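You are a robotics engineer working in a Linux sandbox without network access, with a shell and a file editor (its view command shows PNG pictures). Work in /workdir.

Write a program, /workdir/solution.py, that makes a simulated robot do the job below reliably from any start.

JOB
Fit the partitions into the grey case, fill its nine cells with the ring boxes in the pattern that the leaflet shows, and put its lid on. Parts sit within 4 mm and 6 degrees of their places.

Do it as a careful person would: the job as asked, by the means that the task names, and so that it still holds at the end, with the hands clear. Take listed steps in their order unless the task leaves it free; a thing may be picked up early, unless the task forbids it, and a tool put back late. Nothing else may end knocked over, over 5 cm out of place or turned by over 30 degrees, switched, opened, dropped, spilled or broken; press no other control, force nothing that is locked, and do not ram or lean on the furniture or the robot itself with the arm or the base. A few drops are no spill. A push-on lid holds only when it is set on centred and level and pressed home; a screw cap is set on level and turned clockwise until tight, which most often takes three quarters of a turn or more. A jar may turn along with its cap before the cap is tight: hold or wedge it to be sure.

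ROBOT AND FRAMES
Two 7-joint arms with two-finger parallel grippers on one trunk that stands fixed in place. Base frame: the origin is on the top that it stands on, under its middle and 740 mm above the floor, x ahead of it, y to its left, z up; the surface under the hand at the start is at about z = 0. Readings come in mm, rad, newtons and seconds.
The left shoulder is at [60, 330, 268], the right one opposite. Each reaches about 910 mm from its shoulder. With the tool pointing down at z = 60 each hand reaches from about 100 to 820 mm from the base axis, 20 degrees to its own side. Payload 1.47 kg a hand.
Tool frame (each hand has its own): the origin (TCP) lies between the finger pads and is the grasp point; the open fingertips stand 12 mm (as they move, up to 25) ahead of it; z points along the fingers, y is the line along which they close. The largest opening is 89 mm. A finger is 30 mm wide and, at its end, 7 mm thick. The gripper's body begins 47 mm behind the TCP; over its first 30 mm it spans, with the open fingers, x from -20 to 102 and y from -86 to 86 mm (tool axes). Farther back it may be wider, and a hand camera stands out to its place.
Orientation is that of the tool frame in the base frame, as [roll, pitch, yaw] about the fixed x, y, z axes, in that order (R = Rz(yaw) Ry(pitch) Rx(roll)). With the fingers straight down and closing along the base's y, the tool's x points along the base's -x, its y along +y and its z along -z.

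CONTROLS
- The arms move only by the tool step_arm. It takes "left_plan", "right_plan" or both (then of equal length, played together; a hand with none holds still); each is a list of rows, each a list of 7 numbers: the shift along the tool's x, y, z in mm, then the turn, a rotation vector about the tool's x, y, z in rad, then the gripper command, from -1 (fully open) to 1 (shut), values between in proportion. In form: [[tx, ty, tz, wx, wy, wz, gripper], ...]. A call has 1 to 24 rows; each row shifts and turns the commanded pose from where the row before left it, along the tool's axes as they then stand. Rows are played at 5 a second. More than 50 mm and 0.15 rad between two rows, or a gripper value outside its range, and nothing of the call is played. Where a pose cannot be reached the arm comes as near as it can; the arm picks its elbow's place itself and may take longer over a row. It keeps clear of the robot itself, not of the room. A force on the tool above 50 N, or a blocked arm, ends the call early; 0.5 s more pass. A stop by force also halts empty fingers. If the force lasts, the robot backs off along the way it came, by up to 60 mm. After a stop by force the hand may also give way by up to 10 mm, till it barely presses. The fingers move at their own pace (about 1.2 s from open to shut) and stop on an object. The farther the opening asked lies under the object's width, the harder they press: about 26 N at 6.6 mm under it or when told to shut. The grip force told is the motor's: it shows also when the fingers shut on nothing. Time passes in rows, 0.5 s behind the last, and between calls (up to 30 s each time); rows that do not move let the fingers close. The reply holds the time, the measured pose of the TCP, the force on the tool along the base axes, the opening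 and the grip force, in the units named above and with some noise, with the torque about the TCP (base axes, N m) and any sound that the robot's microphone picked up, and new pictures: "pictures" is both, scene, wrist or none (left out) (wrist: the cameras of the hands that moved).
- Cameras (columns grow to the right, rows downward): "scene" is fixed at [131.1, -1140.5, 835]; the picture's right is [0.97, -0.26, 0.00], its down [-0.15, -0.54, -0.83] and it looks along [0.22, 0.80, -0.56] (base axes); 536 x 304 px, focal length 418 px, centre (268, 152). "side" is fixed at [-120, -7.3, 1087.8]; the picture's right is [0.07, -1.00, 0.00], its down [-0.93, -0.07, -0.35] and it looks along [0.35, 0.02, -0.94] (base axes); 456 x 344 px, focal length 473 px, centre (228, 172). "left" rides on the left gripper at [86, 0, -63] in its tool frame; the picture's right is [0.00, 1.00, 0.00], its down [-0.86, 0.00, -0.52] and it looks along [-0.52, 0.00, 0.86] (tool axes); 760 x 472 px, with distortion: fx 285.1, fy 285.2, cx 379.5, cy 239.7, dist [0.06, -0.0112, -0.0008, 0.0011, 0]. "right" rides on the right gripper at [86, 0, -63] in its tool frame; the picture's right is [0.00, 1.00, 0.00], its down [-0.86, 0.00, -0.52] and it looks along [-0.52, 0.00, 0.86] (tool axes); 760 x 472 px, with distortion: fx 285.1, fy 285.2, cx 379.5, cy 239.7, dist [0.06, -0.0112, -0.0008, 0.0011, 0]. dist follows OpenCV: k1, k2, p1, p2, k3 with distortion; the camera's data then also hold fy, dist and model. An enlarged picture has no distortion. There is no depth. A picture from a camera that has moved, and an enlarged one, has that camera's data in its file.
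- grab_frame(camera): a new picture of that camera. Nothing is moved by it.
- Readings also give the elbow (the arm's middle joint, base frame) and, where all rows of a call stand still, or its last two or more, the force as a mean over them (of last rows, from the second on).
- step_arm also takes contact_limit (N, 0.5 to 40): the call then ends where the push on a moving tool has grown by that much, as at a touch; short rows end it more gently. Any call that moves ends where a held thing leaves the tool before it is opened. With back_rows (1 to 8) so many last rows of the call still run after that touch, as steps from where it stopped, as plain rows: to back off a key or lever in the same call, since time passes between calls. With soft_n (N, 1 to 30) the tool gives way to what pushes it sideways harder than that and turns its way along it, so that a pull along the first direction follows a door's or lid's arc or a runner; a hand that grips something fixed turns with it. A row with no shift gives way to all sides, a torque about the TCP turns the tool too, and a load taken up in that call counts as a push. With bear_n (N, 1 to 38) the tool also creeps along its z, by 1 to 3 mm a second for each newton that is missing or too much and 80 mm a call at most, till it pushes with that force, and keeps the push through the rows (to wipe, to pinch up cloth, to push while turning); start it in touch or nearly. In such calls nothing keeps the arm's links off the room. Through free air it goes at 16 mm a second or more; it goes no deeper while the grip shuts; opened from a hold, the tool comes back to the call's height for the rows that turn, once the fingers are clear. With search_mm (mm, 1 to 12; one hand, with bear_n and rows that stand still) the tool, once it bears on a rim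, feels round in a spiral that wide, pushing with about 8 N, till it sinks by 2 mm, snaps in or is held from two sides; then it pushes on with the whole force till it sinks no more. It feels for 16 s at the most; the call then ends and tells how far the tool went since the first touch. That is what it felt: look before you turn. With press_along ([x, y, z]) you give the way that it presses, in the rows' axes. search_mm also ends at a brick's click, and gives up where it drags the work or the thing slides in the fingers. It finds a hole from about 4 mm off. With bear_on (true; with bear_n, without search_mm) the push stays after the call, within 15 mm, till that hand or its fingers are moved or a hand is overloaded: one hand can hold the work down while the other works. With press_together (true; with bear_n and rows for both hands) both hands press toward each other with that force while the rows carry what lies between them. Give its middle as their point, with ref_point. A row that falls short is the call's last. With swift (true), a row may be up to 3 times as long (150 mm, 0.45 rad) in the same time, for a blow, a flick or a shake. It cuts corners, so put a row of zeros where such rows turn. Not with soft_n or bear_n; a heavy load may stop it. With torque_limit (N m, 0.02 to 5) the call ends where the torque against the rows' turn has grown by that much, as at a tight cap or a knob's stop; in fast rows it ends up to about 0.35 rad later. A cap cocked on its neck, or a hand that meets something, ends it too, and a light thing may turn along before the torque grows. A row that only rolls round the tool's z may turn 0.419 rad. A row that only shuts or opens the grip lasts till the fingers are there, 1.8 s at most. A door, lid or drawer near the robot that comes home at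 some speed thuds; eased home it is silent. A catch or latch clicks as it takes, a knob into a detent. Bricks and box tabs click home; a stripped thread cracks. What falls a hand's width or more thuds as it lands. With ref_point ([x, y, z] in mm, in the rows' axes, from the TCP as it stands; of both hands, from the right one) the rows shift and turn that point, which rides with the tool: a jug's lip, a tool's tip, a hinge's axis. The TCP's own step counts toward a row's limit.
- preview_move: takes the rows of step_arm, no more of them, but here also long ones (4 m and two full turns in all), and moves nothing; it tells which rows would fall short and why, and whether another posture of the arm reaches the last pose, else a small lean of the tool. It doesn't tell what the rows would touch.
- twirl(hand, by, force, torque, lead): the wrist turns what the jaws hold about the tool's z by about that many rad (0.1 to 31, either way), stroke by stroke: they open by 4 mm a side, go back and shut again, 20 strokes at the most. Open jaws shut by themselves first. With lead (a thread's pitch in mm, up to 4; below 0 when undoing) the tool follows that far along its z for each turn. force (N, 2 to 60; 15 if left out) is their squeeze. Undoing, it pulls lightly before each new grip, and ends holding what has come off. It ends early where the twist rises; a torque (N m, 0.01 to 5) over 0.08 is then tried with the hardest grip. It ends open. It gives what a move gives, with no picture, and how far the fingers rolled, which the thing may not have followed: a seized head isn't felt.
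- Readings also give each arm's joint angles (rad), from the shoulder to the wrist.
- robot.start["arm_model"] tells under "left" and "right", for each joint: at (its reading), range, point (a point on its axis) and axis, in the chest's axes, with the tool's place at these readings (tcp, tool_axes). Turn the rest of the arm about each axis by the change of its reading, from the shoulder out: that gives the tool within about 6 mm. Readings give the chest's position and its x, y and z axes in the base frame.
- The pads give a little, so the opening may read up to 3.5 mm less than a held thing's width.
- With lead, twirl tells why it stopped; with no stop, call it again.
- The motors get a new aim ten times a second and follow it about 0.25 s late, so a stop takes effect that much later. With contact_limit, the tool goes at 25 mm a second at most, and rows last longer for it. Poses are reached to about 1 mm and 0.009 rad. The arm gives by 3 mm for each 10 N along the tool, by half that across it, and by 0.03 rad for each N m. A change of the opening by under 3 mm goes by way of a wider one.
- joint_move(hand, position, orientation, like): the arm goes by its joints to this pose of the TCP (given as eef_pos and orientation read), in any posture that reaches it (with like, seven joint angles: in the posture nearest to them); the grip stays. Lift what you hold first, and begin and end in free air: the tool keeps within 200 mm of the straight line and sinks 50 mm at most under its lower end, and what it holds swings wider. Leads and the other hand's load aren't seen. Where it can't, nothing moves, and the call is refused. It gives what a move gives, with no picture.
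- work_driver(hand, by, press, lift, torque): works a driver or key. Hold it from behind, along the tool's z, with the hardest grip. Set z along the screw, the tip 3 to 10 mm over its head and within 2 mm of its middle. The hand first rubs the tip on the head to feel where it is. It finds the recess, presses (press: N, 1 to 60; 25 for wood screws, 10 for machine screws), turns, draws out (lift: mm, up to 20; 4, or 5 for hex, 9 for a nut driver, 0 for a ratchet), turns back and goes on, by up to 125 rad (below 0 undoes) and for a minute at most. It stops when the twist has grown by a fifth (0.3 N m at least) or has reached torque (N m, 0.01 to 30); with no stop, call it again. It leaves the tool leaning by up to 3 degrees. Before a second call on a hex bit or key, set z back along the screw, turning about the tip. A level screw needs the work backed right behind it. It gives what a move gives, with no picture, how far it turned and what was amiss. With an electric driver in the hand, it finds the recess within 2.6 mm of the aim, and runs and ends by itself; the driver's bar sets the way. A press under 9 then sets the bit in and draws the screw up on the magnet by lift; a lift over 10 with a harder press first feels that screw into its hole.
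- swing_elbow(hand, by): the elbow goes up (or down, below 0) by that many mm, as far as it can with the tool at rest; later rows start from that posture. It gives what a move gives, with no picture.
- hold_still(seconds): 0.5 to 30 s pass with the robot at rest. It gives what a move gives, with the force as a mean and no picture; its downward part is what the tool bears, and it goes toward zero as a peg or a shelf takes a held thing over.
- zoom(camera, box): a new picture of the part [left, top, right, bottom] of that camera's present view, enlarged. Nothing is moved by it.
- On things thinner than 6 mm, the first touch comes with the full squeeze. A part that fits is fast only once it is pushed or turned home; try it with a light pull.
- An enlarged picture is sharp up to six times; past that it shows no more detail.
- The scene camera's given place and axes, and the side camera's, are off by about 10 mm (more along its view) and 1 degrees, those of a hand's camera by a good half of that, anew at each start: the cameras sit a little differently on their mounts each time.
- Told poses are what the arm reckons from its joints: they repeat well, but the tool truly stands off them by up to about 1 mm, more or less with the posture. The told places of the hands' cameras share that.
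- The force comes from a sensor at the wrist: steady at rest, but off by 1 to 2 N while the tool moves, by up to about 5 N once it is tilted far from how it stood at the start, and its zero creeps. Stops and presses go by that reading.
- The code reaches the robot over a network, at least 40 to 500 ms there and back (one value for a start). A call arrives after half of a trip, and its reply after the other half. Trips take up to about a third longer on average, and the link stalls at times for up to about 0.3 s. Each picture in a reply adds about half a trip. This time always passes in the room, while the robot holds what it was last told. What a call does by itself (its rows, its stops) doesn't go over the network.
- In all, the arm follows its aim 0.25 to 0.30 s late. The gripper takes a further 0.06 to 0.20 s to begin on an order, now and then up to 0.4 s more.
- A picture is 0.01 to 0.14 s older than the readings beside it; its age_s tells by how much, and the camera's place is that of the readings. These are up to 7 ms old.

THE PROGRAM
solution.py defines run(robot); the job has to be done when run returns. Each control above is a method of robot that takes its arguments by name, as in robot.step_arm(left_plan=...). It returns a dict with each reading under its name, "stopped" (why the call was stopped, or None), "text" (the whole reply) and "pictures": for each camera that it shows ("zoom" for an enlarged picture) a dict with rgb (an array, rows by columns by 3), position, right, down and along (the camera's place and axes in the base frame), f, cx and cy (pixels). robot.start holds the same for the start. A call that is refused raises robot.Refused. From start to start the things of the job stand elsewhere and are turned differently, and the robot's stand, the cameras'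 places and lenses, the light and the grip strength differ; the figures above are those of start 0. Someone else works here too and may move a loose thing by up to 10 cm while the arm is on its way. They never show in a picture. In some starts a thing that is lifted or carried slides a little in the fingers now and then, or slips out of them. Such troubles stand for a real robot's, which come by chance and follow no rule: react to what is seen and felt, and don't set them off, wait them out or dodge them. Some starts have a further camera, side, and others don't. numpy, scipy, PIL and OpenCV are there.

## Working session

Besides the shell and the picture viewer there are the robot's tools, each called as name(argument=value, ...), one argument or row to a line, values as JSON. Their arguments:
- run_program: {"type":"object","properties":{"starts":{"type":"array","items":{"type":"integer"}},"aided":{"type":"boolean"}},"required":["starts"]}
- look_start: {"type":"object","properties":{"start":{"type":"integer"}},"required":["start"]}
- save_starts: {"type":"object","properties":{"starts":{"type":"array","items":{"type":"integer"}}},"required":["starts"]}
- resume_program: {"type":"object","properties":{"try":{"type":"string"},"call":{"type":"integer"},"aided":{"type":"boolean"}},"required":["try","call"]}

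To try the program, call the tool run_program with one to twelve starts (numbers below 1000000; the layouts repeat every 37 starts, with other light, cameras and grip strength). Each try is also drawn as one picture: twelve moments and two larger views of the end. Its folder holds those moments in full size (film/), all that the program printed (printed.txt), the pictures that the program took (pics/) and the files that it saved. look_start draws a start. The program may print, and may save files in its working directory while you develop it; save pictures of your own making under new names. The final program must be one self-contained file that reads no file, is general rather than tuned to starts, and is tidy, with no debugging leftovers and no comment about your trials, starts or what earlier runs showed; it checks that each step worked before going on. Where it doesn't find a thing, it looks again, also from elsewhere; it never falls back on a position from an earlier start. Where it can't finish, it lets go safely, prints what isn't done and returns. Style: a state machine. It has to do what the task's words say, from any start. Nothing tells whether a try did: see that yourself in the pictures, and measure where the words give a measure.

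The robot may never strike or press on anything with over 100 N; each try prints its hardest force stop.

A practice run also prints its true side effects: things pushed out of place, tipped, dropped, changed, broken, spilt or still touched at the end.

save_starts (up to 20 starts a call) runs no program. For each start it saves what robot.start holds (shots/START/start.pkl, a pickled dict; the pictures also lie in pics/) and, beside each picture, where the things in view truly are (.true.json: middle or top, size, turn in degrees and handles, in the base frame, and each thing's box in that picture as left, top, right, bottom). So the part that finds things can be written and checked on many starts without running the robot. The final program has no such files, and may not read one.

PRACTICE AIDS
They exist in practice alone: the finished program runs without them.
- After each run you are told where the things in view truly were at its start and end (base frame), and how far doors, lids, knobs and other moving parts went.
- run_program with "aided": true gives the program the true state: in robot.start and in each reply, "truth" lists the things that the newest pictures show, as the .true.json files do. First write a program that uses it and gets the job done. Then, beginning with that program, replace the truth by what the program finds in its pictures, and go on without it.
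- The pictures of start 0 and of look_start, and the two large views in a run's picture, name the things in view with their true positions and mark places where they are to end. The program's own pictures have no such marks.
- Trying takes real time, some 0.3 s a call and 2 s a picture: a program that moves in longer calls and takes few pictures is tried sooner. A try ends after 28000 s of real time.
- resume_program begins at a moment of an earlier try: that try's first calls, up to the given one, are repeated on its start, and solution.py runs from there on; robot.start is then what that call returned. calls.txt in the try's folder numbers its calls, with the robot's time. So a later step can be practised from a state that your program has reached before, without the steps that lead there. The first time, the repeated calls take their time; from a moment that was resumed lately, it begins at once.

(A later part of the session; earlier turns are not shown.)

run_program(
  starts=[7416,7412,7424,7430,7420,7400,7401,7414,7422,7429,7434,7436],
)

```text
start 7416: the program ran to its end; ended at 787 s after 367 calls; force stops 0; side effects: none; picture: runs/059_start7416/film.png
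truly, at the start (base frame, mm): long partition middle [179.0, -365.0, 17.0], turned -90.0 degrees; short partition middle [247.0, -365.0, 17.0], turned -90.0 degrees; long partition middle [213.0, -365.0, 17.0], turned -90.0 degrees; short partition middle [281.0, -365.0, 17.0], turned -90.0 degrees; red ring box middle [118.0, 99.0, 20.0], turned -8.0 degrees; green ring box middle [437.0, 303.0, 20.0], turned 65.0 degrees; blue ring box middle [238.0, 343.0, 20.0], turned -35.0 degrees; cream ring box middle [212.0, 47.0, 20.0], turned 4.0 degrees; yellow ring box middle [39.0, 195.0, 20.0], turned 1.0 degrees; cream ring box middle [406.0, 207.0, 20.0], turned 15.0 degrees; blue ring box middle [142.0, -84.0, 20.0], turned 87.0 degrees; green ring box middle [345.0, 80.0, 20.0], turned -13.0 degrees; red ring box middle [425.0, 64.0, 20.0], turned 14.0 degrees; window lid middle [496.0, -436.0, 24.0], turned 173.0 degrees; trade case middle [315.0, -110.0, 13.0], turned -90.0 degrees; case leaflet middle [580.0, -26.0, 133.0], turned -90.0 degrees
truly, at the end (base frame, mm): long partition middle [287.0, -109.0, 14.0], turned 90.0 degrees; short partition middle [316.0, -143.0, 14.0], turned -180.0 degrees; long partition middle [343.0, -109.0, 14.0], turned 90.0 degrees; short partition middle [315.0, -75.0, 14.0], turned 0.0 degrees; red ring box middle [260.0, -40.0, 23.0], turned -90.0 degrees; green ring box middle [261.0, -110.0, 23.0], turned -90.0 degrees; blue ring box middle [261.0, -178.0, 23.0], turned -90.0 degrees; cream ring box middle [315.0, -40.0, 23.0], turned -90.0 degrees; yellow ring box middle [316.0, -107.0, 23.0], turned 90.0 degrees; cream ring box middle [317.0, -177.0, 23.0], turned -90.0 degrees; blue ring box middle [373.0,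 -41.0, 23.0], turned 90.0 degrees; green ring box middle [373.0, -110.0, 23.0], turned -90.0 degrees; red ring box middle [373.0, -178.0, 23.0], turned 90.0 degrees; window lid middle [315.0, -109.0, 41.0], turned -90.0 degrees
grasp: the long partition is not between the fingers
verify: the long partition does not sit right
verify: the cream ring box does not sit right
The case is packed and its lid is on.

start 7412: the program ran to its end; ended at 592 s after 310 calls; force stops 0; side effects: none; picture: runs/059_start7412/film.png
truly, at the start (base frame, mm): long partition middle [229.0, -365.0, 17.0], turned -90.0 degrees; short partition middle [297.0, -365.0, 17.0], turned -90.0 degrees; long partition middle [263.0, -365.0, 17.0], turned -90.0 degrees; short partition middle [330.0, -357.0, 17.0], turned -90.0 degrees; red ring box middle [224.0, 170.0, 20.0], turned 179.0 degrees; green ring box middle [440.0, 251.0, 20.0], turned -159.0 degrees; blue ring box middle [265.0, 52.0, 20.0], turned -164.0 degrees; cream ring box middle [356.0, 181.0, 20.0], turned -145.0 degrees; yellow ring box middle [345.0, 95.0, 20.0], turned 8.0 degrees; cream ring box middle [121.0, 243.0, 20.0], turned -179.0 degrees; blue ring box middle [122.0, -44.0, 20.0], turned -61.0 degrees; green ring box middle [206.0, -146.0, 20.0], turned -134.0 degrees; red ring box middle [399.0, 326.0, 20.0], turned 81.0 degrees; window lid middle [530.0, -424.0, 24.0], turned -63.0 degrees; case leaflet middle [588.0, -36.0, 133.0], turned -84.0 degrees; trade case middle [365.0, -110.0, 13.0], turned -90.0 degrees
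truly, at the end (base frame, mm): long partition middle [337.0, -109.0, 14.0], turned -90.0 degrees; short partition middle [365.0, -143.0, 14.0], turned 0.0 degrees; long partition middle [393.0, -109.0, 14.0], turned -90.0 degrees; short partition middle [365.0, -76.0, 14.0], turned 0.0 degrees; red ring box middle [422.0, -178.0, 23.0], turned 90.0 degrees; green ring box middle [422.0, -107.0, 23.0], turned 90.0 degrees; blue ring box middle [421.0, -40.0, 23.0], turned 90.0 degrees; cream ring box middle [366.0, -42.0, 23.0], turned -90.0 degrees; yellow ring box middle [366.0, -109.0, 23.0], turned -90.0 degrees; cream ring box middle [366.0, -178.0, 23.0], turned -90.0 degrees; blue ring box middle [310.0, -178.0, 23.0], turned -90.0 degrees; green ring box middle [310.0, -111.0, 23.0], turned -90.0 degrees; red ring box middle [310.0, -43.0, 23.0], turned 90.0 degrees; window lid middle [366.0, -109.0, 41.0], turned 90.0 degrees
verify: the cream ring box does not sit right
The case is packed and its lid is on.

start 7424: the program ran to its end; ended at 558 s after 321 calls; force stops 0; side effects: none; picture: runs/059_start7424/film.png
truly, at the start (base frame, mm): long partition middle [179.0, -315.0, 17.0], turned -90.0 degrees; short partition middle [247.0, -315.0, 17.0], turned -90.0 degrees; long partition middle [213.0, -315.0, 17.0], turned -90.0 degrees; short partition middle [281.0, -315.0, 17.0], turned -90.0 degrees; red ring box middle [353.0, 174.0, 20.0], turned 170.0 degrees; green ring box middle [110.0, 228.0, 20.0], turned -145.0 degrees; blue ring box middle [132.0, -151.0, 20.0], turned -170.0 degrees; cream ring box middle [402.0, 356.0, 20.0], turned 130.0 degrees; yellow ring box middle [394.0, 104.0, 20.0], turned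 28.0 degrees; cream ring box middle [262.0, 284.0, 20.0], turned -2.0 degrees; blue ring box middle [266.0, 384.0, 20.0], turned -21.0 degrees; green ring box middle [143.0, -58.0, 20.0], turned 39.0 degrees; red ring box middle [229.0, 130.0, 20.0], turned 125.0 degrees; window lid middle [454.0, -333.0, 24.0], turned -162.0 degrees; case leaflet middle [565.0, 78.0, 133.0], turned -89.0 degrees; keeper disc middle [395.0, -565.0, 8.0], turned -90.0 degrees
truly, at the end (base frame, mm): long partition middle [286.0, -59.0, 14.0], turned 90.0 degrees; short partition middle [314.0, -94.0, 14.0], turned 0.0 degrees; long partition middle [342.0, -59.0, 14.0], turned -90.0 degrees; short partition middle [314.0, -26.0, 14.0], turned 0.0 degrees; red ring box middle [370.0, -127.0, 23.0], turned -90.0 degrees; green ring box middle [257.0, -60.0, 23.0], turned -90.0 degrees; blue ring box middle [371.0, 9.0, 23.0], turned -90.0 degrees; cream ring box middle [315.0, 9.0, 23.0], turned 90.0 degrees; yellow ring box middle [315.0, -60.0, 23.0], turned 90.0 degrees; cream ring box middle [314.0, -126.0, 23.0], turned -90.0 degrees; blue ring box middle [258.0, -128.0, 23.0], turned -90.0 degrees; green ring box middle [371.0, -60.0, 23.0], turned 90.0 degrees; red ring box middle [258.0, 9.0, 23.0], turned 90.0 degrees; window lid middle [313.0, -61.0, 41.0], turned -90.0 degrees
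verify: the red ring box does not sit right
verify: the cream ring box does not sit right
reach: the red ring box is no longer between the fingers
approach: the red ring box is not where it was
The case is packed and its lid is on.

start 7430: the program ran to its end; ended at 585 s after 292 calls; force stops 0; side effects: none; picture: runs/059_start7430/film.png
truly, at the start (base frame, mm): long partition middle [179.0, -315.0, 17.0], turned -90.0 degrees; short partition middle [247.0, -315.0, 17.0], turned -90.0 degrees; long partition middle [213.0, -315.0, 17.0], turned -90.0 degrees; short partition middle [281.0, -315.0, 17.0], turned -90.0 degrees; red ring box middle [273.0, 293.0, 20.0], turned 25.0 degrees; green ring box middle [386.0, 422.0, 20.0], turned -28.0 degrees; blue ring box middle [312.0, 189.0, 20.0], turned -108.0 degrees; cream ring box middle [231.0, 126.0, 20.0], turned -169.0 degrees; yellow ring box middle [127.0, 190.0, 20.0], turned 126.0 degrees; cream ring box middle [412.0, 152.0, 20.0], turned 161.0 degrees; blue ring box middle [133.0, -3.0, 20.0], turned -66.0 degrees; green ring box middle [78.0, -169.0, 20.0], turned -177.0 degrees; red ring box middle [174.0, 305.0, 20.0], turned -161.0 degrees; window lid middle [463.0, -345.0, 24.0], turned -149.0 degrees; case leaflet middle [571.0, 52.0, 133.0], turned -93.0 degrees; trade case middle [315.0, -60.0, 13.0], turned -90.0 degrees
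truly, at the end (base frame, mm): long partition middle [343.0, -59.0, 14.0], turned 90.0 degrees; short partition middle [315.0, -93.0, 14.0], turned 0.0 degrees; long partition middle [287.0, -59.0, 14.0], turned -90.0 degrees; short partition middle [315.0, -25.0, 14.0], turned 0.0 degrees; red ring box middle [371.0, -127.0, 23.0], turned -90.0 degrees; green ring box middle [259.0, -61.0, 23.0], turned -90.0 degrees; blue ring box middle [372.0, 8.0, 23.0], turned -90.0 degrees; cream ring box middle [314.0, -128.0, 23.0], turned 90.0 degrees; yellow ring box middle [317.0, -59.0, 23.0], turned 90.0 degrees; cream ring box middle [314.0, 8.0, 23.0], turned 90.0 degrees; blue ring box middle [259.0, -128.0, 23.0], turned -90.0 degrees; green ring box middle [372.0, -60.0, 23.0], turned -90.0 degrees; red ring box middle [258.0, 9.0, 23.0], turned -90.0 degrees; window lid middle [315.0, -58.0, 41.0], turned -90.0 degrees
set_partition: the long partition is not between the fingers
reach: the blue ring box is no longer between the fingers
approach: the blue ring box is not where it was
The case is packed and its lid is on.

start 7420: the program ran to its end; ended at 481 s after 252 calls; force stops 0; side effects: none; picture: runs/059_start7420/film.png
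truly, at the start (base frame, mm): long partition middle [179.0, 135.0, 17.0], turned -90.0 degrees; short partition middle [247.0, 135.0, 17.0], turned -90.0 degrees; long partition middle [213.0, 135.0, 17.0], turned -90.0 degrees; short partition middle [281.0, 135.0, 17.0], turned -90.0 degrees; red ring box middle [17.0, 454.0, 20.0], turned -81.0 degrees; green ring box middle [430.0, 774.0, 20.0], turned -115.0 degrees; blue ring box middle [218.0, 569.0, 20.0], turned 73.0 degrees; cream ring box middle [400.0, 693.0, 20.0], turned -61.0 degrees; yellow ring box middle [367.0, 600.0, 20.0], turned -72.0 degrees; cream ring box middle [149.0, 792.0, 20.0], turned 178.0 degrees; blue ring box middle [111.0, 466.0, 20.0], turned -121.0 degrees; green ring box middle [210.0, 691.0, 20.0], turned -165.0 degrees; red ring box middle [18.0, 602.0, 20.0], turned 38.0 degrees; window lid middle [455.0, 69.0, 24.0], turned -153.0 degrees; keeper disc middle [395.0, -115.0, 8.0], turned -90.0 degrees; reel platter middle [290.0, -115.0, 12.0], turned -90.0 degrees
truly, at the end (base frame, mm): long partition middle [288.0, 391.0, 14.0], turned 90.0 degrees; short partition middle [316.0, 357.0, 14.0], turned 0.0 degrees; long partition middle [344.0, 391.0, 14.0], turned -90.0 degrees; short partition middle [316.0, 425.0, 14.0], turned 0.0 degrees; red ring box middle [258.0, 459.0, 23.0], turned -89.0 degrees; green ring box middle [259.0, 388.0, 23.0], turned 90.0 degrees; blue ring box middle [371.0, 459.0, 23.0], turned 90.0 degrees; cream ring box middle [315.0, 458.0, 23.0], turned -90.0 degrees; yellow ring box middle [316.0, 391.0, 23.0], turned -90.0 degrees; cream ring box middle [317.0, 323.0, 23.0], turned 91.0 degrees; blue ring box middle [260.0, 322.0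, 23.0], turned 90.0 degrees; green ring box middle [372.0, 392.0, 23.0], turned 90.0 degrees; red ring box middle [373.0, 322.0, 23.0], turned -90.0 degrees; window lid middle [317.0, 391.0, 41.0], turned -90.0 degrees; tape feed leaflet middle [589.0, -330.0, 133.0], turned -90.0 degrees; case leaflet middle [573.0, 488.0, 133.0], turned -89.0 degrees
reach: the yellow ring box is no longer between the fingers
approach: the yellow ring box is not where it was
The case is packed and its lid is on.

start 7400: the program ran to its end; ended at 548 s after 324 calls; force stops 0; side effects: none; picture: runs/059_start7400/film.png
truly, at the start (base frame, mm): long partition middle [229.0, -265.0, 17.0], turned -90.0 degrees; short partition middle [297.0, -265.0, 17.0], turned -90.0 degrees; long partition middle [263.0, -265.0, 17.0], turned -90.0 degrees; short partition middle [331.0, -265.0, 17.0], turned -90.0 degrees; red ring box middle [192.0, 100.0, 20.0], turned 158.0 degrees; green ring box middle [206.0, 307.0, 20.0], turned 88.0 degrees; blue ring box middle [192.0, 10.0, 20.0], turned 109.0 degrees; cream ring box middle [381.0, 315.0, 20.0], turned -24.0 degrees; yellow ring box middle [405.0, 183.0, 20.0], turned -91.0 degrees; cream ring box middle [503.0, 338.0, 20.0], turned -121.0 degrees; blue ring box middle [161.0, 209.0, 20.0], turned -24.0 degrees; green ring box middle [187.0, -70.0, 20.0], turned -120.0 degrees; red ring box middle [335.0, 399.0, 20.0], turned -38.0 degrees; window lid middle [498.0, -299.0, 24.0], turned 5.0 degrees; case leaflet middle [578.0, 47.0, 133.0], turned -89.0 degrees; trade case middle [365.0, -10.0, 13.0], turned -90.0 degrees
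truly, at the end (base frame, mm): long partition middle [337.0, -10.0, 14.0], turned -90.0 degrees; short partition middle [365.0, 24.0, 14.0], turned 0.0 degrees; long partition middle [394.0, -10.0, 14.0], turned -90.0 degrees; short partition middle [365.0, -44.0, 14.0], turned 0.0 degrees; red ring box middle [422.0, -79.0, 23.0], turned 90.0 degrees; green ring box middle [311.0, -10.0, 23.0], turned 90.0 degrees; blue ring box middle [312.0, -77.0, 23.0], turned 90.0 degrees; cream ring box middle [365.0, -78.0, 23.0], turned -90.0 degrees; yellow ring box middle [366.0, -11.0, 23.0], turned -90.0 degrees; cream ring box middle [367.0, 58.0, 23.0], turned -90.0 degrees; blue ring box middle [424.0, 57.0, 23.0], turned -90.0 degrees; green ring box middle [423.0, -11.0, 23.0], turned -90.0 degrees; red ring box middle [311.0, 57.0, 23.0], turned -90.0 degrees; window lid middle [365.0, -9.0, 41.0], turned 90.0 degrees
reach: the blue ring box is no longer between the fingers
approach: the blue ring box is not where it was
verify: the green ring box does not sit right
verify: the green ring box does not sit right
The case is packed and its lid is on.

start 7401: the program ran to its end; ended at 849 s after 416 calls; force stops 0; side effects: none; picture: runs/059_start7401/film.png
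truly, at the start (base frame, mm): long partition middle [229.0, -315.0, 17.0], turned -90.0 degrees; short partition middle [297.0, -304.0, 17.0], turned -90.0 degrees; long partition middle [263.0, -315.0, 17.0], turned -90.0 degrees; short partition middle [331.0, -315.0, 17.0], turned -90.0 degrees; red ring box middle [251.0, 162.0, 20.0], turned -152.0 degrees; green ring box middle [289.0, 252.0, 20.0], turned -148.0 degrees; blue ring box middle [217.0, -137.0, 20.0], turned -74.0 degrees; cream ring box middle [381.0, 139.0, 20.0], turned 34.0 degrees; yellow ring box middle [158.0, -51.0, 20.0], turned -95.0 degrees; cream ring box middle [162.0, 155.0, 20.0], turned -167.0 degrees; blue ring box middle [461.0, 344.0, 20.0], turned 26.0 degrees; green ring box middle [122.0, 223.0, 20.0], turned 165.0 degrees; red ring box middle [426.0, 264.0, 20.0], turned -80.0 degrees; window lid middle [513.0, -370.0, 24.0], turned 81.0 degrees; case leaflet middle [611.0, 17.0, 133.0], turned -92.0 degrees; trade case middle [365.0, -60.0, 13.0], turned -90.0 degrees
truly, at the end (base frame, mm): long partition middle [337.0, -59.0, 14.0], turned -90.0 degrees; short partition middle [364.0, -25.0, 14.0], turned 0.0 degrees; long partition middle [393.0, -59.0, 14.0], turned -90.0 degrees; short partition middle [365.0, -93.0, 14.0], turned 0.0 degrees; red ring box middle [420.0, -127.0, 23.0], turned 90.0 degrees; green ring box middle [420.0, -59.0, 23.0], turned -90.0 degrees; blue ring box middle [308.0, -126.0, 23.0], turned -90.0 degrees; cream ring box middle [367.0, 9.0, 23.0], turned 90.0 degrees; yellow ring box middle [364.0, -58.0, 23.0], turned -90.0 degrees; cream ring box middle [363.0, -127.0, 23.0], turned 90.0 degrees; blue ring box middle [421.0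, 9.0, 23.0], turned -90.0 degrees; green ring box middle [308.0, -60.0, 23.0], turned -90.0 degrees; red ring box middle [310.0, 9.0, 23.0], turned -90.0 degrees; window lid middle [365.0, -58.0, 41.0], turned 90.0 degrees
reach: the yellow ring box is no longer between the fingers
approach: the yellow ring box is not where it was
verify: the yellow ring box does not sit right
verify: the cream ring box does not sit right
The case is packed and its lid is on.

start 7414: the program ran to its end; ended at 519 s after 286 calls; force stops 0; side effects: none; picture: runs/059_start7414/film.png
truly, at the start (base frame, mm): long partition middle [179.0, -265.0, 17.0], turned -90.0 degrees; short partition middle [247.0, -265.0, 17.0], turned -90.0 degrees; long partition middle [213.0, -265.0, 17.0], turned -90.0 degrees; short partition middle [281.0, -265.0, 17.0], turned -90.0 degrees; red ring box middle [341.0, 311.0, 20.0], turned -89.0 degrees; green ring box middle [388.0, 243.0, 20.0], turned -7.0 degrees; blue ring box middle [155.0, -4.0, 20.0], turned 56.0 degrees; cream ring box middle [127.0, 83.0, 20.0], turned 20.0 degrees; yellow ring box middle [255.0, 258.0, 20.0], turned 157.0 degrees; cream ring box middle [420.0, 466.0, 20.0], turned -66.0 degrees; blue ring box middle [170.0, 254.0, 20.0], turned 47.0 degrees; green ring box middle [400.0, 157.0, 20.0], turned -133.0 degrees; red ring box middle [234.0, 408.0, 20.0], turned -85.0 degrees; window lid middle [468.0, -318.0, 24.0], turned -95.0 degrees; case leaflet middle [567.0, 74.0, 133.0], turned -87.0 degrees; trade case middle [315.0, -10.0, 13.0], turned -90.0 degrees
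truly, at the end (base frame, mm): long partition middle [287.0, -11.0, 14.0], turned -90.0 degrees; short partition middle [314.0, -44.0, 14.0], turned 0.0 degrees; long partition middle [342.0, -11.0, 14.0], turned -90.0 degrees; short partition middle [314.0, 23.0, 14.0], turned 0.0 degrees; red ring box middle [369.0, -79.0, 23.0], turned -90.0 degrees; green ring box middle [258.0, -11.0, 23.0], turned -90.0 degrees; blue ring box middle [370.0, 57.0, 23.0], turned 90.0 degrees; cream ring box middle [313.0, 57.0, 23.0], turned 90.0 degrees; yellow ring box middle [315.0, -11.0, 23.0], turned 90.0 degrees; cream ring box middle [315.0, -77.0, 23.0], turned -90.0 degrees; blue ring box middle [259.0, -81.0, 23.0], turned 90.0 degrees; green ring box middle [371.0, -12.0, 23.0], turned -90.0 degrees; red ring box middle [258.0, 57.0, 23.0], turned -90.0 degrees; window lid middle [314.0, -10.0, 41.0], turned -90.0 degrees
The case is packed and its lid is on.

start 7422: the program ran to its end; ended at 584 s after 276 calls; force stops 0; side effects: none; picture: runs/059_start7422/film.png
truly, at the start (base frame, mm): long partition middle [229.0, -315.0, 17.0], turned -90.0 degrees; short partition middle [297.0, -315.0, 17.0], turned -90.0 degrees; long partition middle [263.0, -315.0, 17.0], turned -90.0 degrees; short partition middle [331.0, -315.0, 17.0], turned -90.0 degrees; red ring box middle [248.0, 264.0, 20.0], turned 0.0 degrees; green ring box middle [439.0, 108.0, 20.0], turned 99.0 degrees; blue ring box middle [613.0, 300.0, 20.0], turned 83.0 degrees; cream ring box middle [262.0, 115.0, 20.0], turned 95.0 degrees; yellow ring box middle [416.0, 351.0, 20.0], turned 26.0 degrees; cream ring box middle [126.0, 166.0, 20.0], turned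 113.0 degrees; blue ring box middle [200.0, -89.0, 20.0], turned 69.0 degrees; green ring box middle [112.0, 46.0, 20.0], turned 73.0 degrees; red ring box middle [267.0, 411.0, 20.0], turned -112.0 degrees; window lid middle [557.0, -371.0, 24.0], turned 138.0 degrees; trade case middle [365.0, -60.0, 13.0], turned -90.0 degrees; case leaflet middle [616.0, 23.0, 133.0], turned -91.0 degrees
truly, at the end (base frame, mm): long partition middle [336.0, -59.0, 14.0], turned -90.0 degrees; short partition middle [365.0, -25.0, 14.0], turned 0.0 degrees; long partition middle [393.0, -59.0, 14.0], turned -90.0 degrees; short partition middle [364.0, -93.0, 14.0], turned 0.0 degrees; red ring box middle [422.0, -128.0, 23.0], turned -89.0 degrees; green ring box middle [422.0, -60.0, 23.0], turned 90.0 degrees; blue ring box middle [309.0, -127.0, 23.0], turned -90.0 degrees; cream ring box middle [364.0, 10.0, 23.0], turned 90.0 degrees; yellow ring box middle [366.0, -59.0, 23.0], turned -90.0 degrees; cream ring box middle [366.0, -128.0, 23.0], turned 90.0 degrees; blue ring box middle [422.0, 10.0, 23.0], turned 90.0 degrees; green ring box middle [310.0, -59.0, 23.0], turned 90.0 degrees; red ring box middle [309.0, 8.0, 23.0], turned -89.0 degrees; window lid middle [364.0, -60.0, 41.0], turned -90.0 degrees
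The case is packed and its lid is on.

start 7429: the program ran to its end; ended at 623 s after 334 calls; force stops 0; side effects: none; picture: runs/059_start7429/film.png
truly, at the start (base frame, mm): long partition middle [179.0, -265.0, 17.0], turned -90.0 degrees; short partition middle [247.0, -265.0, 17.0], turned -90.0 degrees; long partition middle [213.0, -265.0, 17.0], turned -90.0 degrees; short partition middle [281.0, -265.0, 17.0], turned -90.0 degrees; red ring box middle [301.0, 287.0, 20.0], turned -80.0 degrees; green ring box middle [389.0, 312.0, 20.0], turned -5.0 degrees; blue ring box middle [62.0, 95.0, 20.0], turned -3.0 degrees; cream ring box middle [134.0, -53.0, 20.0], turned -53.0 degrees; yellow ring box middle [400.0, 234.0, 20.0], turned -52.0 degrees; cream ring box middle [274.0, 190.0, 20.0], turned 175.0 degrees; blue ring box middle [140.0, 448.0, 20.0], turned -170.0 degrees; green ring box middle [301.0, 454.0, 20.0], turned 19.0 degrees; red ring box middle [80.0, 190.0, 20.0], turned -45.0 degrees; window lid middle [479.0, -349.0, 24.0], turned 171.0 degrees; case leaflet middle [558.0, 10.0, 133.0], turned -91.0 degrees; trade case middle [315.0, -10.0, 13.0], turned -90.0 degrees
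truly, at the end (base frame, mm): long partition middle [287.0, -11.0, 14.0], turned -90.0 degrees; short partition middle [315.0, -45.0, 14.0], turned 0.0 degrees; long partition middle [343.0, -11.0, 14.0], turned -90.0 degrees; short partition middle [315.0, 23.0, 14.0], turned 0.0 degrees; red ring box middle [370.0, -80.0, 23.0], turned -90.0 degrees; green ring box middle [371.0, -12.0, 23.0], turned -90.0 degrees; blue ring box middle [372.0, 57.0, 23.0], turned -90.0 degrees; cream ring box middle [316.0, 57.0, 23.0], turned -90.0 degrees; yellow ring box middle [314.0, -11.0, 23.0], turned -90.0 degrees; cream ring box middle [315.0, -78.0, 23.0], turned 91.0 degrees; blue ring box middle [259.0, -80.0, 23.0], turned 90.0 degrees; green ring box middle [259.0, -9.0, 23.0], turned -90.0 degrees; red ring box middle [259.0, 57.0, 23.0], turned -90.0 degrees; window lid middle [315.0, -10.0, 41.0], turned -90.0 degrees
verify: the yellow ring box does not sit right
The case is packed and its lid is on.

start 7434: the program ran to its end; ended at 496 s after 283 calls; force stops 0; side effects: none; picture: runs/059_start7434/film.png
truly, at the start (base frame, mm): long partition middle [229.0, -315.0, 17.0], turned -90.0 degrees; short partition middle [297.0, -315.0, 17.0], turned -90.0 degrees; long partition middle [263.0, -315.0, 17.0], turned -90.0 degrees; short partition middle [331.0, -315.0, 17.0], turned -90.0 degrees; red ring box middle [281.0, 425.0, 20.0], turned 163.0 degrees; green ring box middle [460.0, 236.0, 20.0], turned -138.0 degrees; blue ring box middle [216.0, 113.0, 20.0], turned -23.0 degrees; cream ring box middle [265.0, 317.0, 20.0], turned -60.0 degrees; yellow ring box middle [365.0, 137.0, 20.0], turned -133.0 degrees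; cream ring box middle [204.0, -81.0, 20.0], turned -142.0 degrees; blue ring box middle [472.0, 101.0, 20.0], turned -37.0 degrees; green ring box middle [110.0, 79.0, 20.0], turned 33.0 degrees; red ring box middle [406.0, 359.0, 20.0], turned 30.0 degrees; window lid middle [534.0, -371.0, 24.0], turned -169.0 degrees; case leaflet middle [626.0, 18.0, 133.0], turned -90.0 degrees; trade case middle [365.0, -60.0, 13.0], turned -90.0 degrees
truly, at the end (base frame, mm): long partition middle [337.0, -61.0, 14.0], turned -90.0 degrees; short partition middle [365.0, -27.0, 14.0], turned 0.0 degrees; long partition middle [393.0, -60.0, 14.0], turned -90.0 degrees; short partition middle [365.0, -95.0, 14.0], turned 0.0 degrees; red ring box middle [309.0, 8.0, 23.0], turned 90.0 degrees; green ring box middle [422.0, -62.0, 23.0], turned -90.0 degrees; blue ring box middle [311.0, -129.0, 23.0], turned -90.0 degrees; cream ring box middle [367.0, -128.0, 23.0], turned -90.0 degrees; yellow ring box middle [366.0, -61.0, 23.0], turned -90.0 degrees; cream ring box middle [365.0, 8.0, 23.0], turned -90.0 degrees; blue ring box middle [422.0, 6.0, 23.0], turned -90.0 degrees; green ring box middle [309.0, -58.0, 23.0], turned 90.0 degrees; red ring box middle [422.0, -130.0, 23.0], turned -90.0 degrees; window lid middle [366.0, -60.0, 41.0], turned -90.0 degrees
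The case is packed and its lid is on.

start 7436: the program ran to its end; ended at 506 s after 276 calls; force stops 0; side effects: none; picture: runs/059_start7436/film.png
truly, at the start (base frame, mm): long partition middle [229.0, -315.0, 17.0], turned -90.0 degrees; short partition middle [297.0, -315.0, 17.0], turned -90.0 degrees; long partition middle [263.0, -315.0, 17.0], turned -90.0 degrees; short partition middle [331.0, -315.0, 17.0], turned -90.0 degrees; red ring box middle [185.0, 252.0, 20.0], turned -83.0 degrees; green ring box middle [463.0, 339.0, 20.0], turned 93.0 degrees; blue ring box middle [96.0, 37.0, 20.0], turned -92.0 degrees; cream ring box middle [95.0, 232.0, 20.0], turned 96.0 degrees; yellow ring box middle [300.0, 151.0, 20.0], turned -15.0 degrees; cream ring box middle [215.0, 149.0, 20.0], turned -4.0 degrees; blue ring box middle [430.0, 189.0, 20.0], turned 91.0 degrees; green ring box middle [202.0, 29.0, 20.0], turned -64.0 degrees; red ring box middle [281.0, 300.0, 20.0], turned 71.0 degrees; window lid middle [506.0, -340.0, 24.0], turned -151.0 degrees; trade case middle [365.0, -60.0, 13.0], turned -90.0 degrees; case leaflet middle [622.0, 31.0, 133.0], turned -93.0 degrees
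truly, at the end (base frame, mm): long partition middle [337.0, -60.0, 14.0], turned -90.0 degrees; short partition middle [365.0, -26.0, 14.0], turned 0.0 degrees; long partition middle [393.0, -60.0, 14.0], turned -90.0 degrees; short partition middle [364.0, -94.0, 14.0], turned 0.0 degrees; red ring box middle [309.0, 8.0, 23.0], turned -90.0 degrees; green ring box middle [422.0, -62.0, 23.0], turned 90.0 degrees; blue ring box middle [311.0, -129.0, 23.0], turned -90.0 degrees; cream ring box middle [365.0, -129.0, 23.0], turned -90.0 degrees; yellow ring box middle [365.0, -61.0, 23.0], turned -90.0 degrees; cream ring box middle [366.0, 8.0, 23.0], turned -90.0 degrees; blue ring box middle [421.0, 7.0, 23.0], turned 90.0 degrees; green ring box middle [309.0, -59.0, 23.0], turned -90.0 degrees; red ring box middle [421.0, -129.0, 23.0], turned 90.0 degrees; window lid middle [365.0, -61.0, 41.0], turned -90.0 degrees
The case is packed and its lid is on.
```

```bash
cd /workdir && cp -r src tmp/src_v24 && cp solution.py tmp/solution_v24.py && ls runs/059_start7416 runs/059_start7416/film && cat rep.sh
```

```text
runs/059_start7416:
calls.txt
film
film.png
pics
printed.txt
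solution.py

runs/059_start7416/film:
00_0s.png
01_34s.png
02_80s.png
03_107s.png
04_142s.png
05_183s.png
06_256s.png
07_318s.png
08_395s.png
09_490s.png
10_675s.png
11_787s.png
#!/bin/bash
# summary of runs
for d in "$@"; do echo "== $d"; f=$d/log.txt; [ -f $f ] || f=$d/printed.txt; grep -nE "^[a-zA-Z_]|REFUSED|CLOSE|NOTE|left the tool|NONE|blocked|in_place False|try_again" $f | cut -c1-200; done
```

View /workdir/runs/059_start7416/film.png

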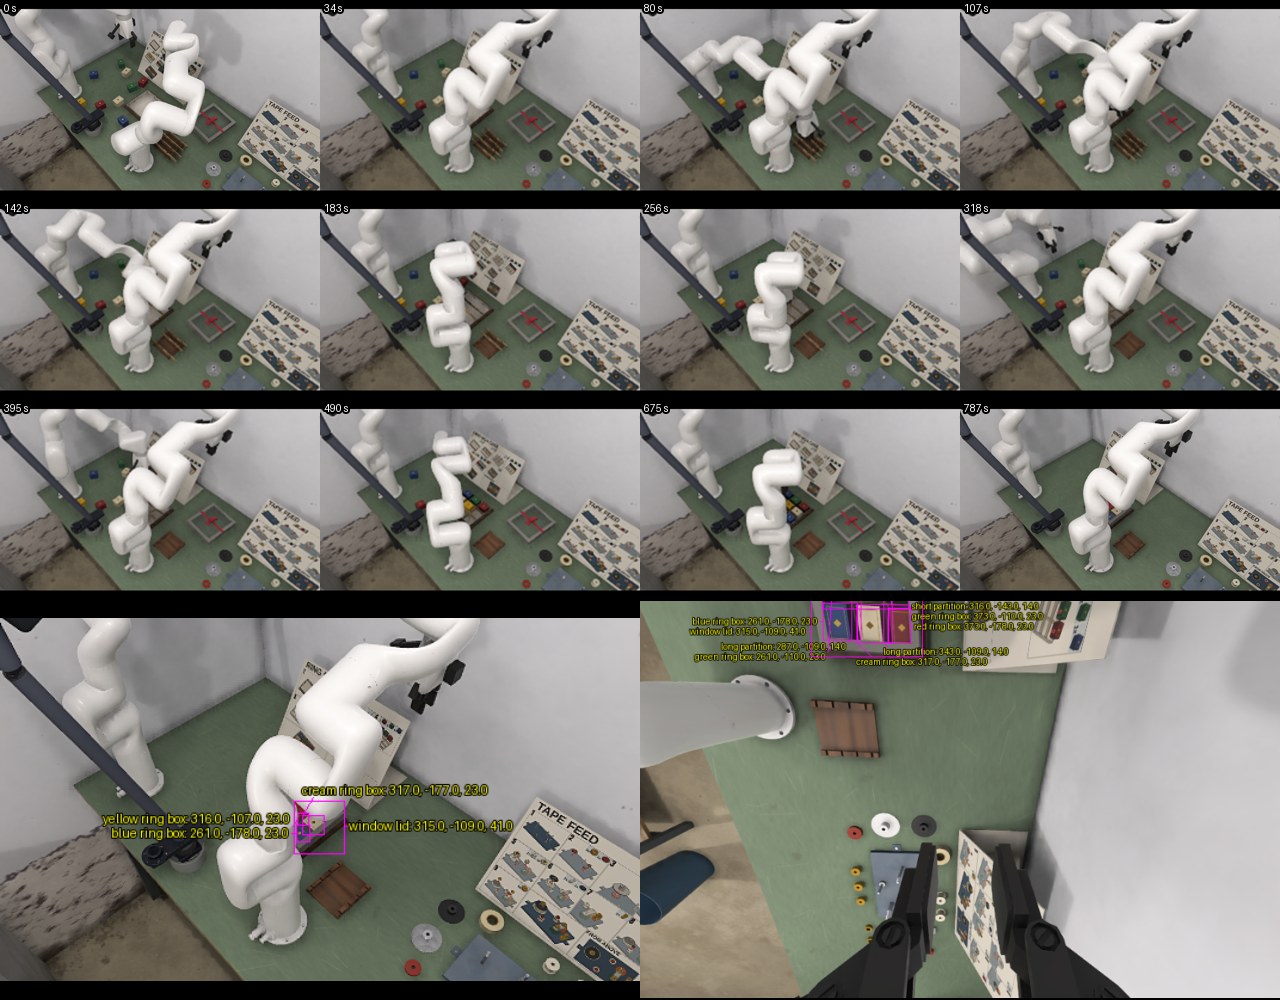

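```bash
cd /workdir && cat > tmp/err059.py <<'E'
import numpy as np
D={
7416:((315,-110),[(287,-109),(316,-143),(343,-109),(315,-75)],"r260,-40 g261,-110 b261,-178 c315,-40 y316,-107 c317,-177 b373,-41 g373,-110 r373,-178",(315,-109)),
7412:((365,-110),[(337,-109),(365,-143),(393,-109),(365,-76)],"r422,-178 g422,-107 b421,-40 c366,-42 y366,-109 c366,-178 b310,-178 g310,-111 r310,-43",(366,-109)),
7424:((315,-60),[(286,-59),(314,-94),(342,-59),(314,-26)],"r370,-127 g257,-60 b371,9 c315,9 y315,-60 c314,-126 b258,-128 g371,-60 r258,9",(313,-61)),
7430:((315,-60),[(343,-59),(315,-93),(287,-59),(315,-25)],"r371,-127 g259,-61 b372,8 c314,-128 y317,-59 c314,8 b259,-128 g372,-60 r258,9",(315,-58)),
7420:((315,390),[(288,391),(316,357),(344,391),(316,425)],"r258,459 g259,388 b371,459 c315,458 y316,391 c317,323 b260,322 g372,392 r373,322",(317,391)),
7400:((365,-10),[(337,-10),(365,24),(394,-10),(365,-44)],"r422,-79 g311,-10 b312,-77 c365,-78 y366,-11 c367,58 b424,57 g423,-11 r311,57",(365,-9)),
7401:((365,-60),[(337,-59),(364,-25),(393,-59),(365,-93)],"r420,-127 g420,-59 b308,-126 c367,9 y364,-58 c363,-127 b421,9 g308,-60 r310,9",(365,-58)),
7414:((315,-10),[(287,-11),(314,-44),(342,-11),(314,23)],"r369,-79 g258,-11 b370,57 c313,57 y315,-11 c315,-77 b259,-81 g371,-12 r258,57",(314,-10)),
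7422:((365,-60),[(336,-59),(365,-25),(393,-59),(364,-93)],"r422,-128 g422,-60 b309,-127 c364,10 y366,-59 c366,-128 b422,10 g310,-59 r309,8",(364,-60)),
7429:((315,-10),[(287,-11),(315,-45),(343,-11),(315,23)],"r370,-80 g371,-12 b372,57 c316,57 y314,-11 c315,-78 b259,-80 g259,-9 r259,57",(315,-10)),
7434:((365,-60),[(337,-61),(365,-27),(393,-60),(365,-95)],"r309,8 g422,-62 b311,-129 c367,-128 y366,-61 c365,8 b422,6 g309,-58 r422,-130",(366,-60)),
7436:((365,-60),[(337,-60),(365,-26),(393,-60),(364,-94)],"r309,8 g422,-62 b311,-129 c365,-129 y365,-61 c366,8 b421,7 g309,-59 r421,-129",(365,-61))}
for s,(c0,parts,boxes,lid) in D.items():
    c=np.mean(parts,0)
    out=[]
    for cc in (c,np.array(c0,float)):
        grid={};errs=[]
        for b in boxes.split():
            p=np.array(eval(b[1:]),float)-cc
            ij=np.round(p/[56,68]); errs.append(np.linalg.norm(p-ij*[56,68])); grid[tuple(ij)]=b[0]
        out.append((max(errs),np.linalg.norm(lid-cc)))
    pat="/".join("".join(grid[(i,j)] for j in (1,0,-1)) for i in (1,0,-1))
    print(s,"centre",c,"box max %.1f lid %.1f | vs nominal box %.1f lid %.1f"%(*out[0],*out[1]),pat)
E
python tmp/err059.py
```

```text
7416 centre [ 315.25 -109.  ] box max 2.1 lid 0.2 | vs nominal box 3.2 lid 1.0 bgr/cyc/rgb
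7412 centre [ 365.   -109.25] box max 2.5 lid 1.0 | vs nominal box 3.2 lid 1.4 bgr/cyc/rgb
7424 centre [314.  -59.5] box max 1.5 lid 1.8 | vs nominal box 2.2 lid 2.2 bgr/cyc/rgb
7430 centre [315. -59.] box max 2.0 lid 1.0 | vs nominal box 2.2 lid 2.0 bgr/cyc/rgb
7420 centre [316. 391.] box max 3.2 lid 1.0 | vs nominal box 2.2 lid 2.2 bgr/cyc/rgb
7400 centre [365.25 -10.  ] box max 2.9 lid 1.0 | vs nominal box 3.2 lid 1.0 bgr/cyc/rgb
7401 centre [364.75 -59.  ] box max 2.2 lid 1.0 | vs nominal box 2.2 lid 2.0 bgr/cyc/rgb
7414 centre [314.25 -10.75] box max 2.4 lid 0.8 | vs nominal box 3.0 lid 1.0 bgr/cyc/rgb
7422 centre [364.5 -59. ] box max 1.8 lid 1.1 | vs nominal box 2.2 lid 1.0 bgr/cyc/rgb
7429 centre [315. -11.] box max 2.0 lid 1.0 | vs nominal box 2.2 lid 0.0 bgr/cyc/rgb
7434 centre [365.   -60.75] box max 2.8 lid 1.2 | vs nominal box 2.2 lid 1.0 bgr/cyc/rgb
7436 centre [364.75 -60.  ] box max 2.5 lid 1.0 | vs nominal box 2.2 lid 1.0 bgr/cyc/rgb
```

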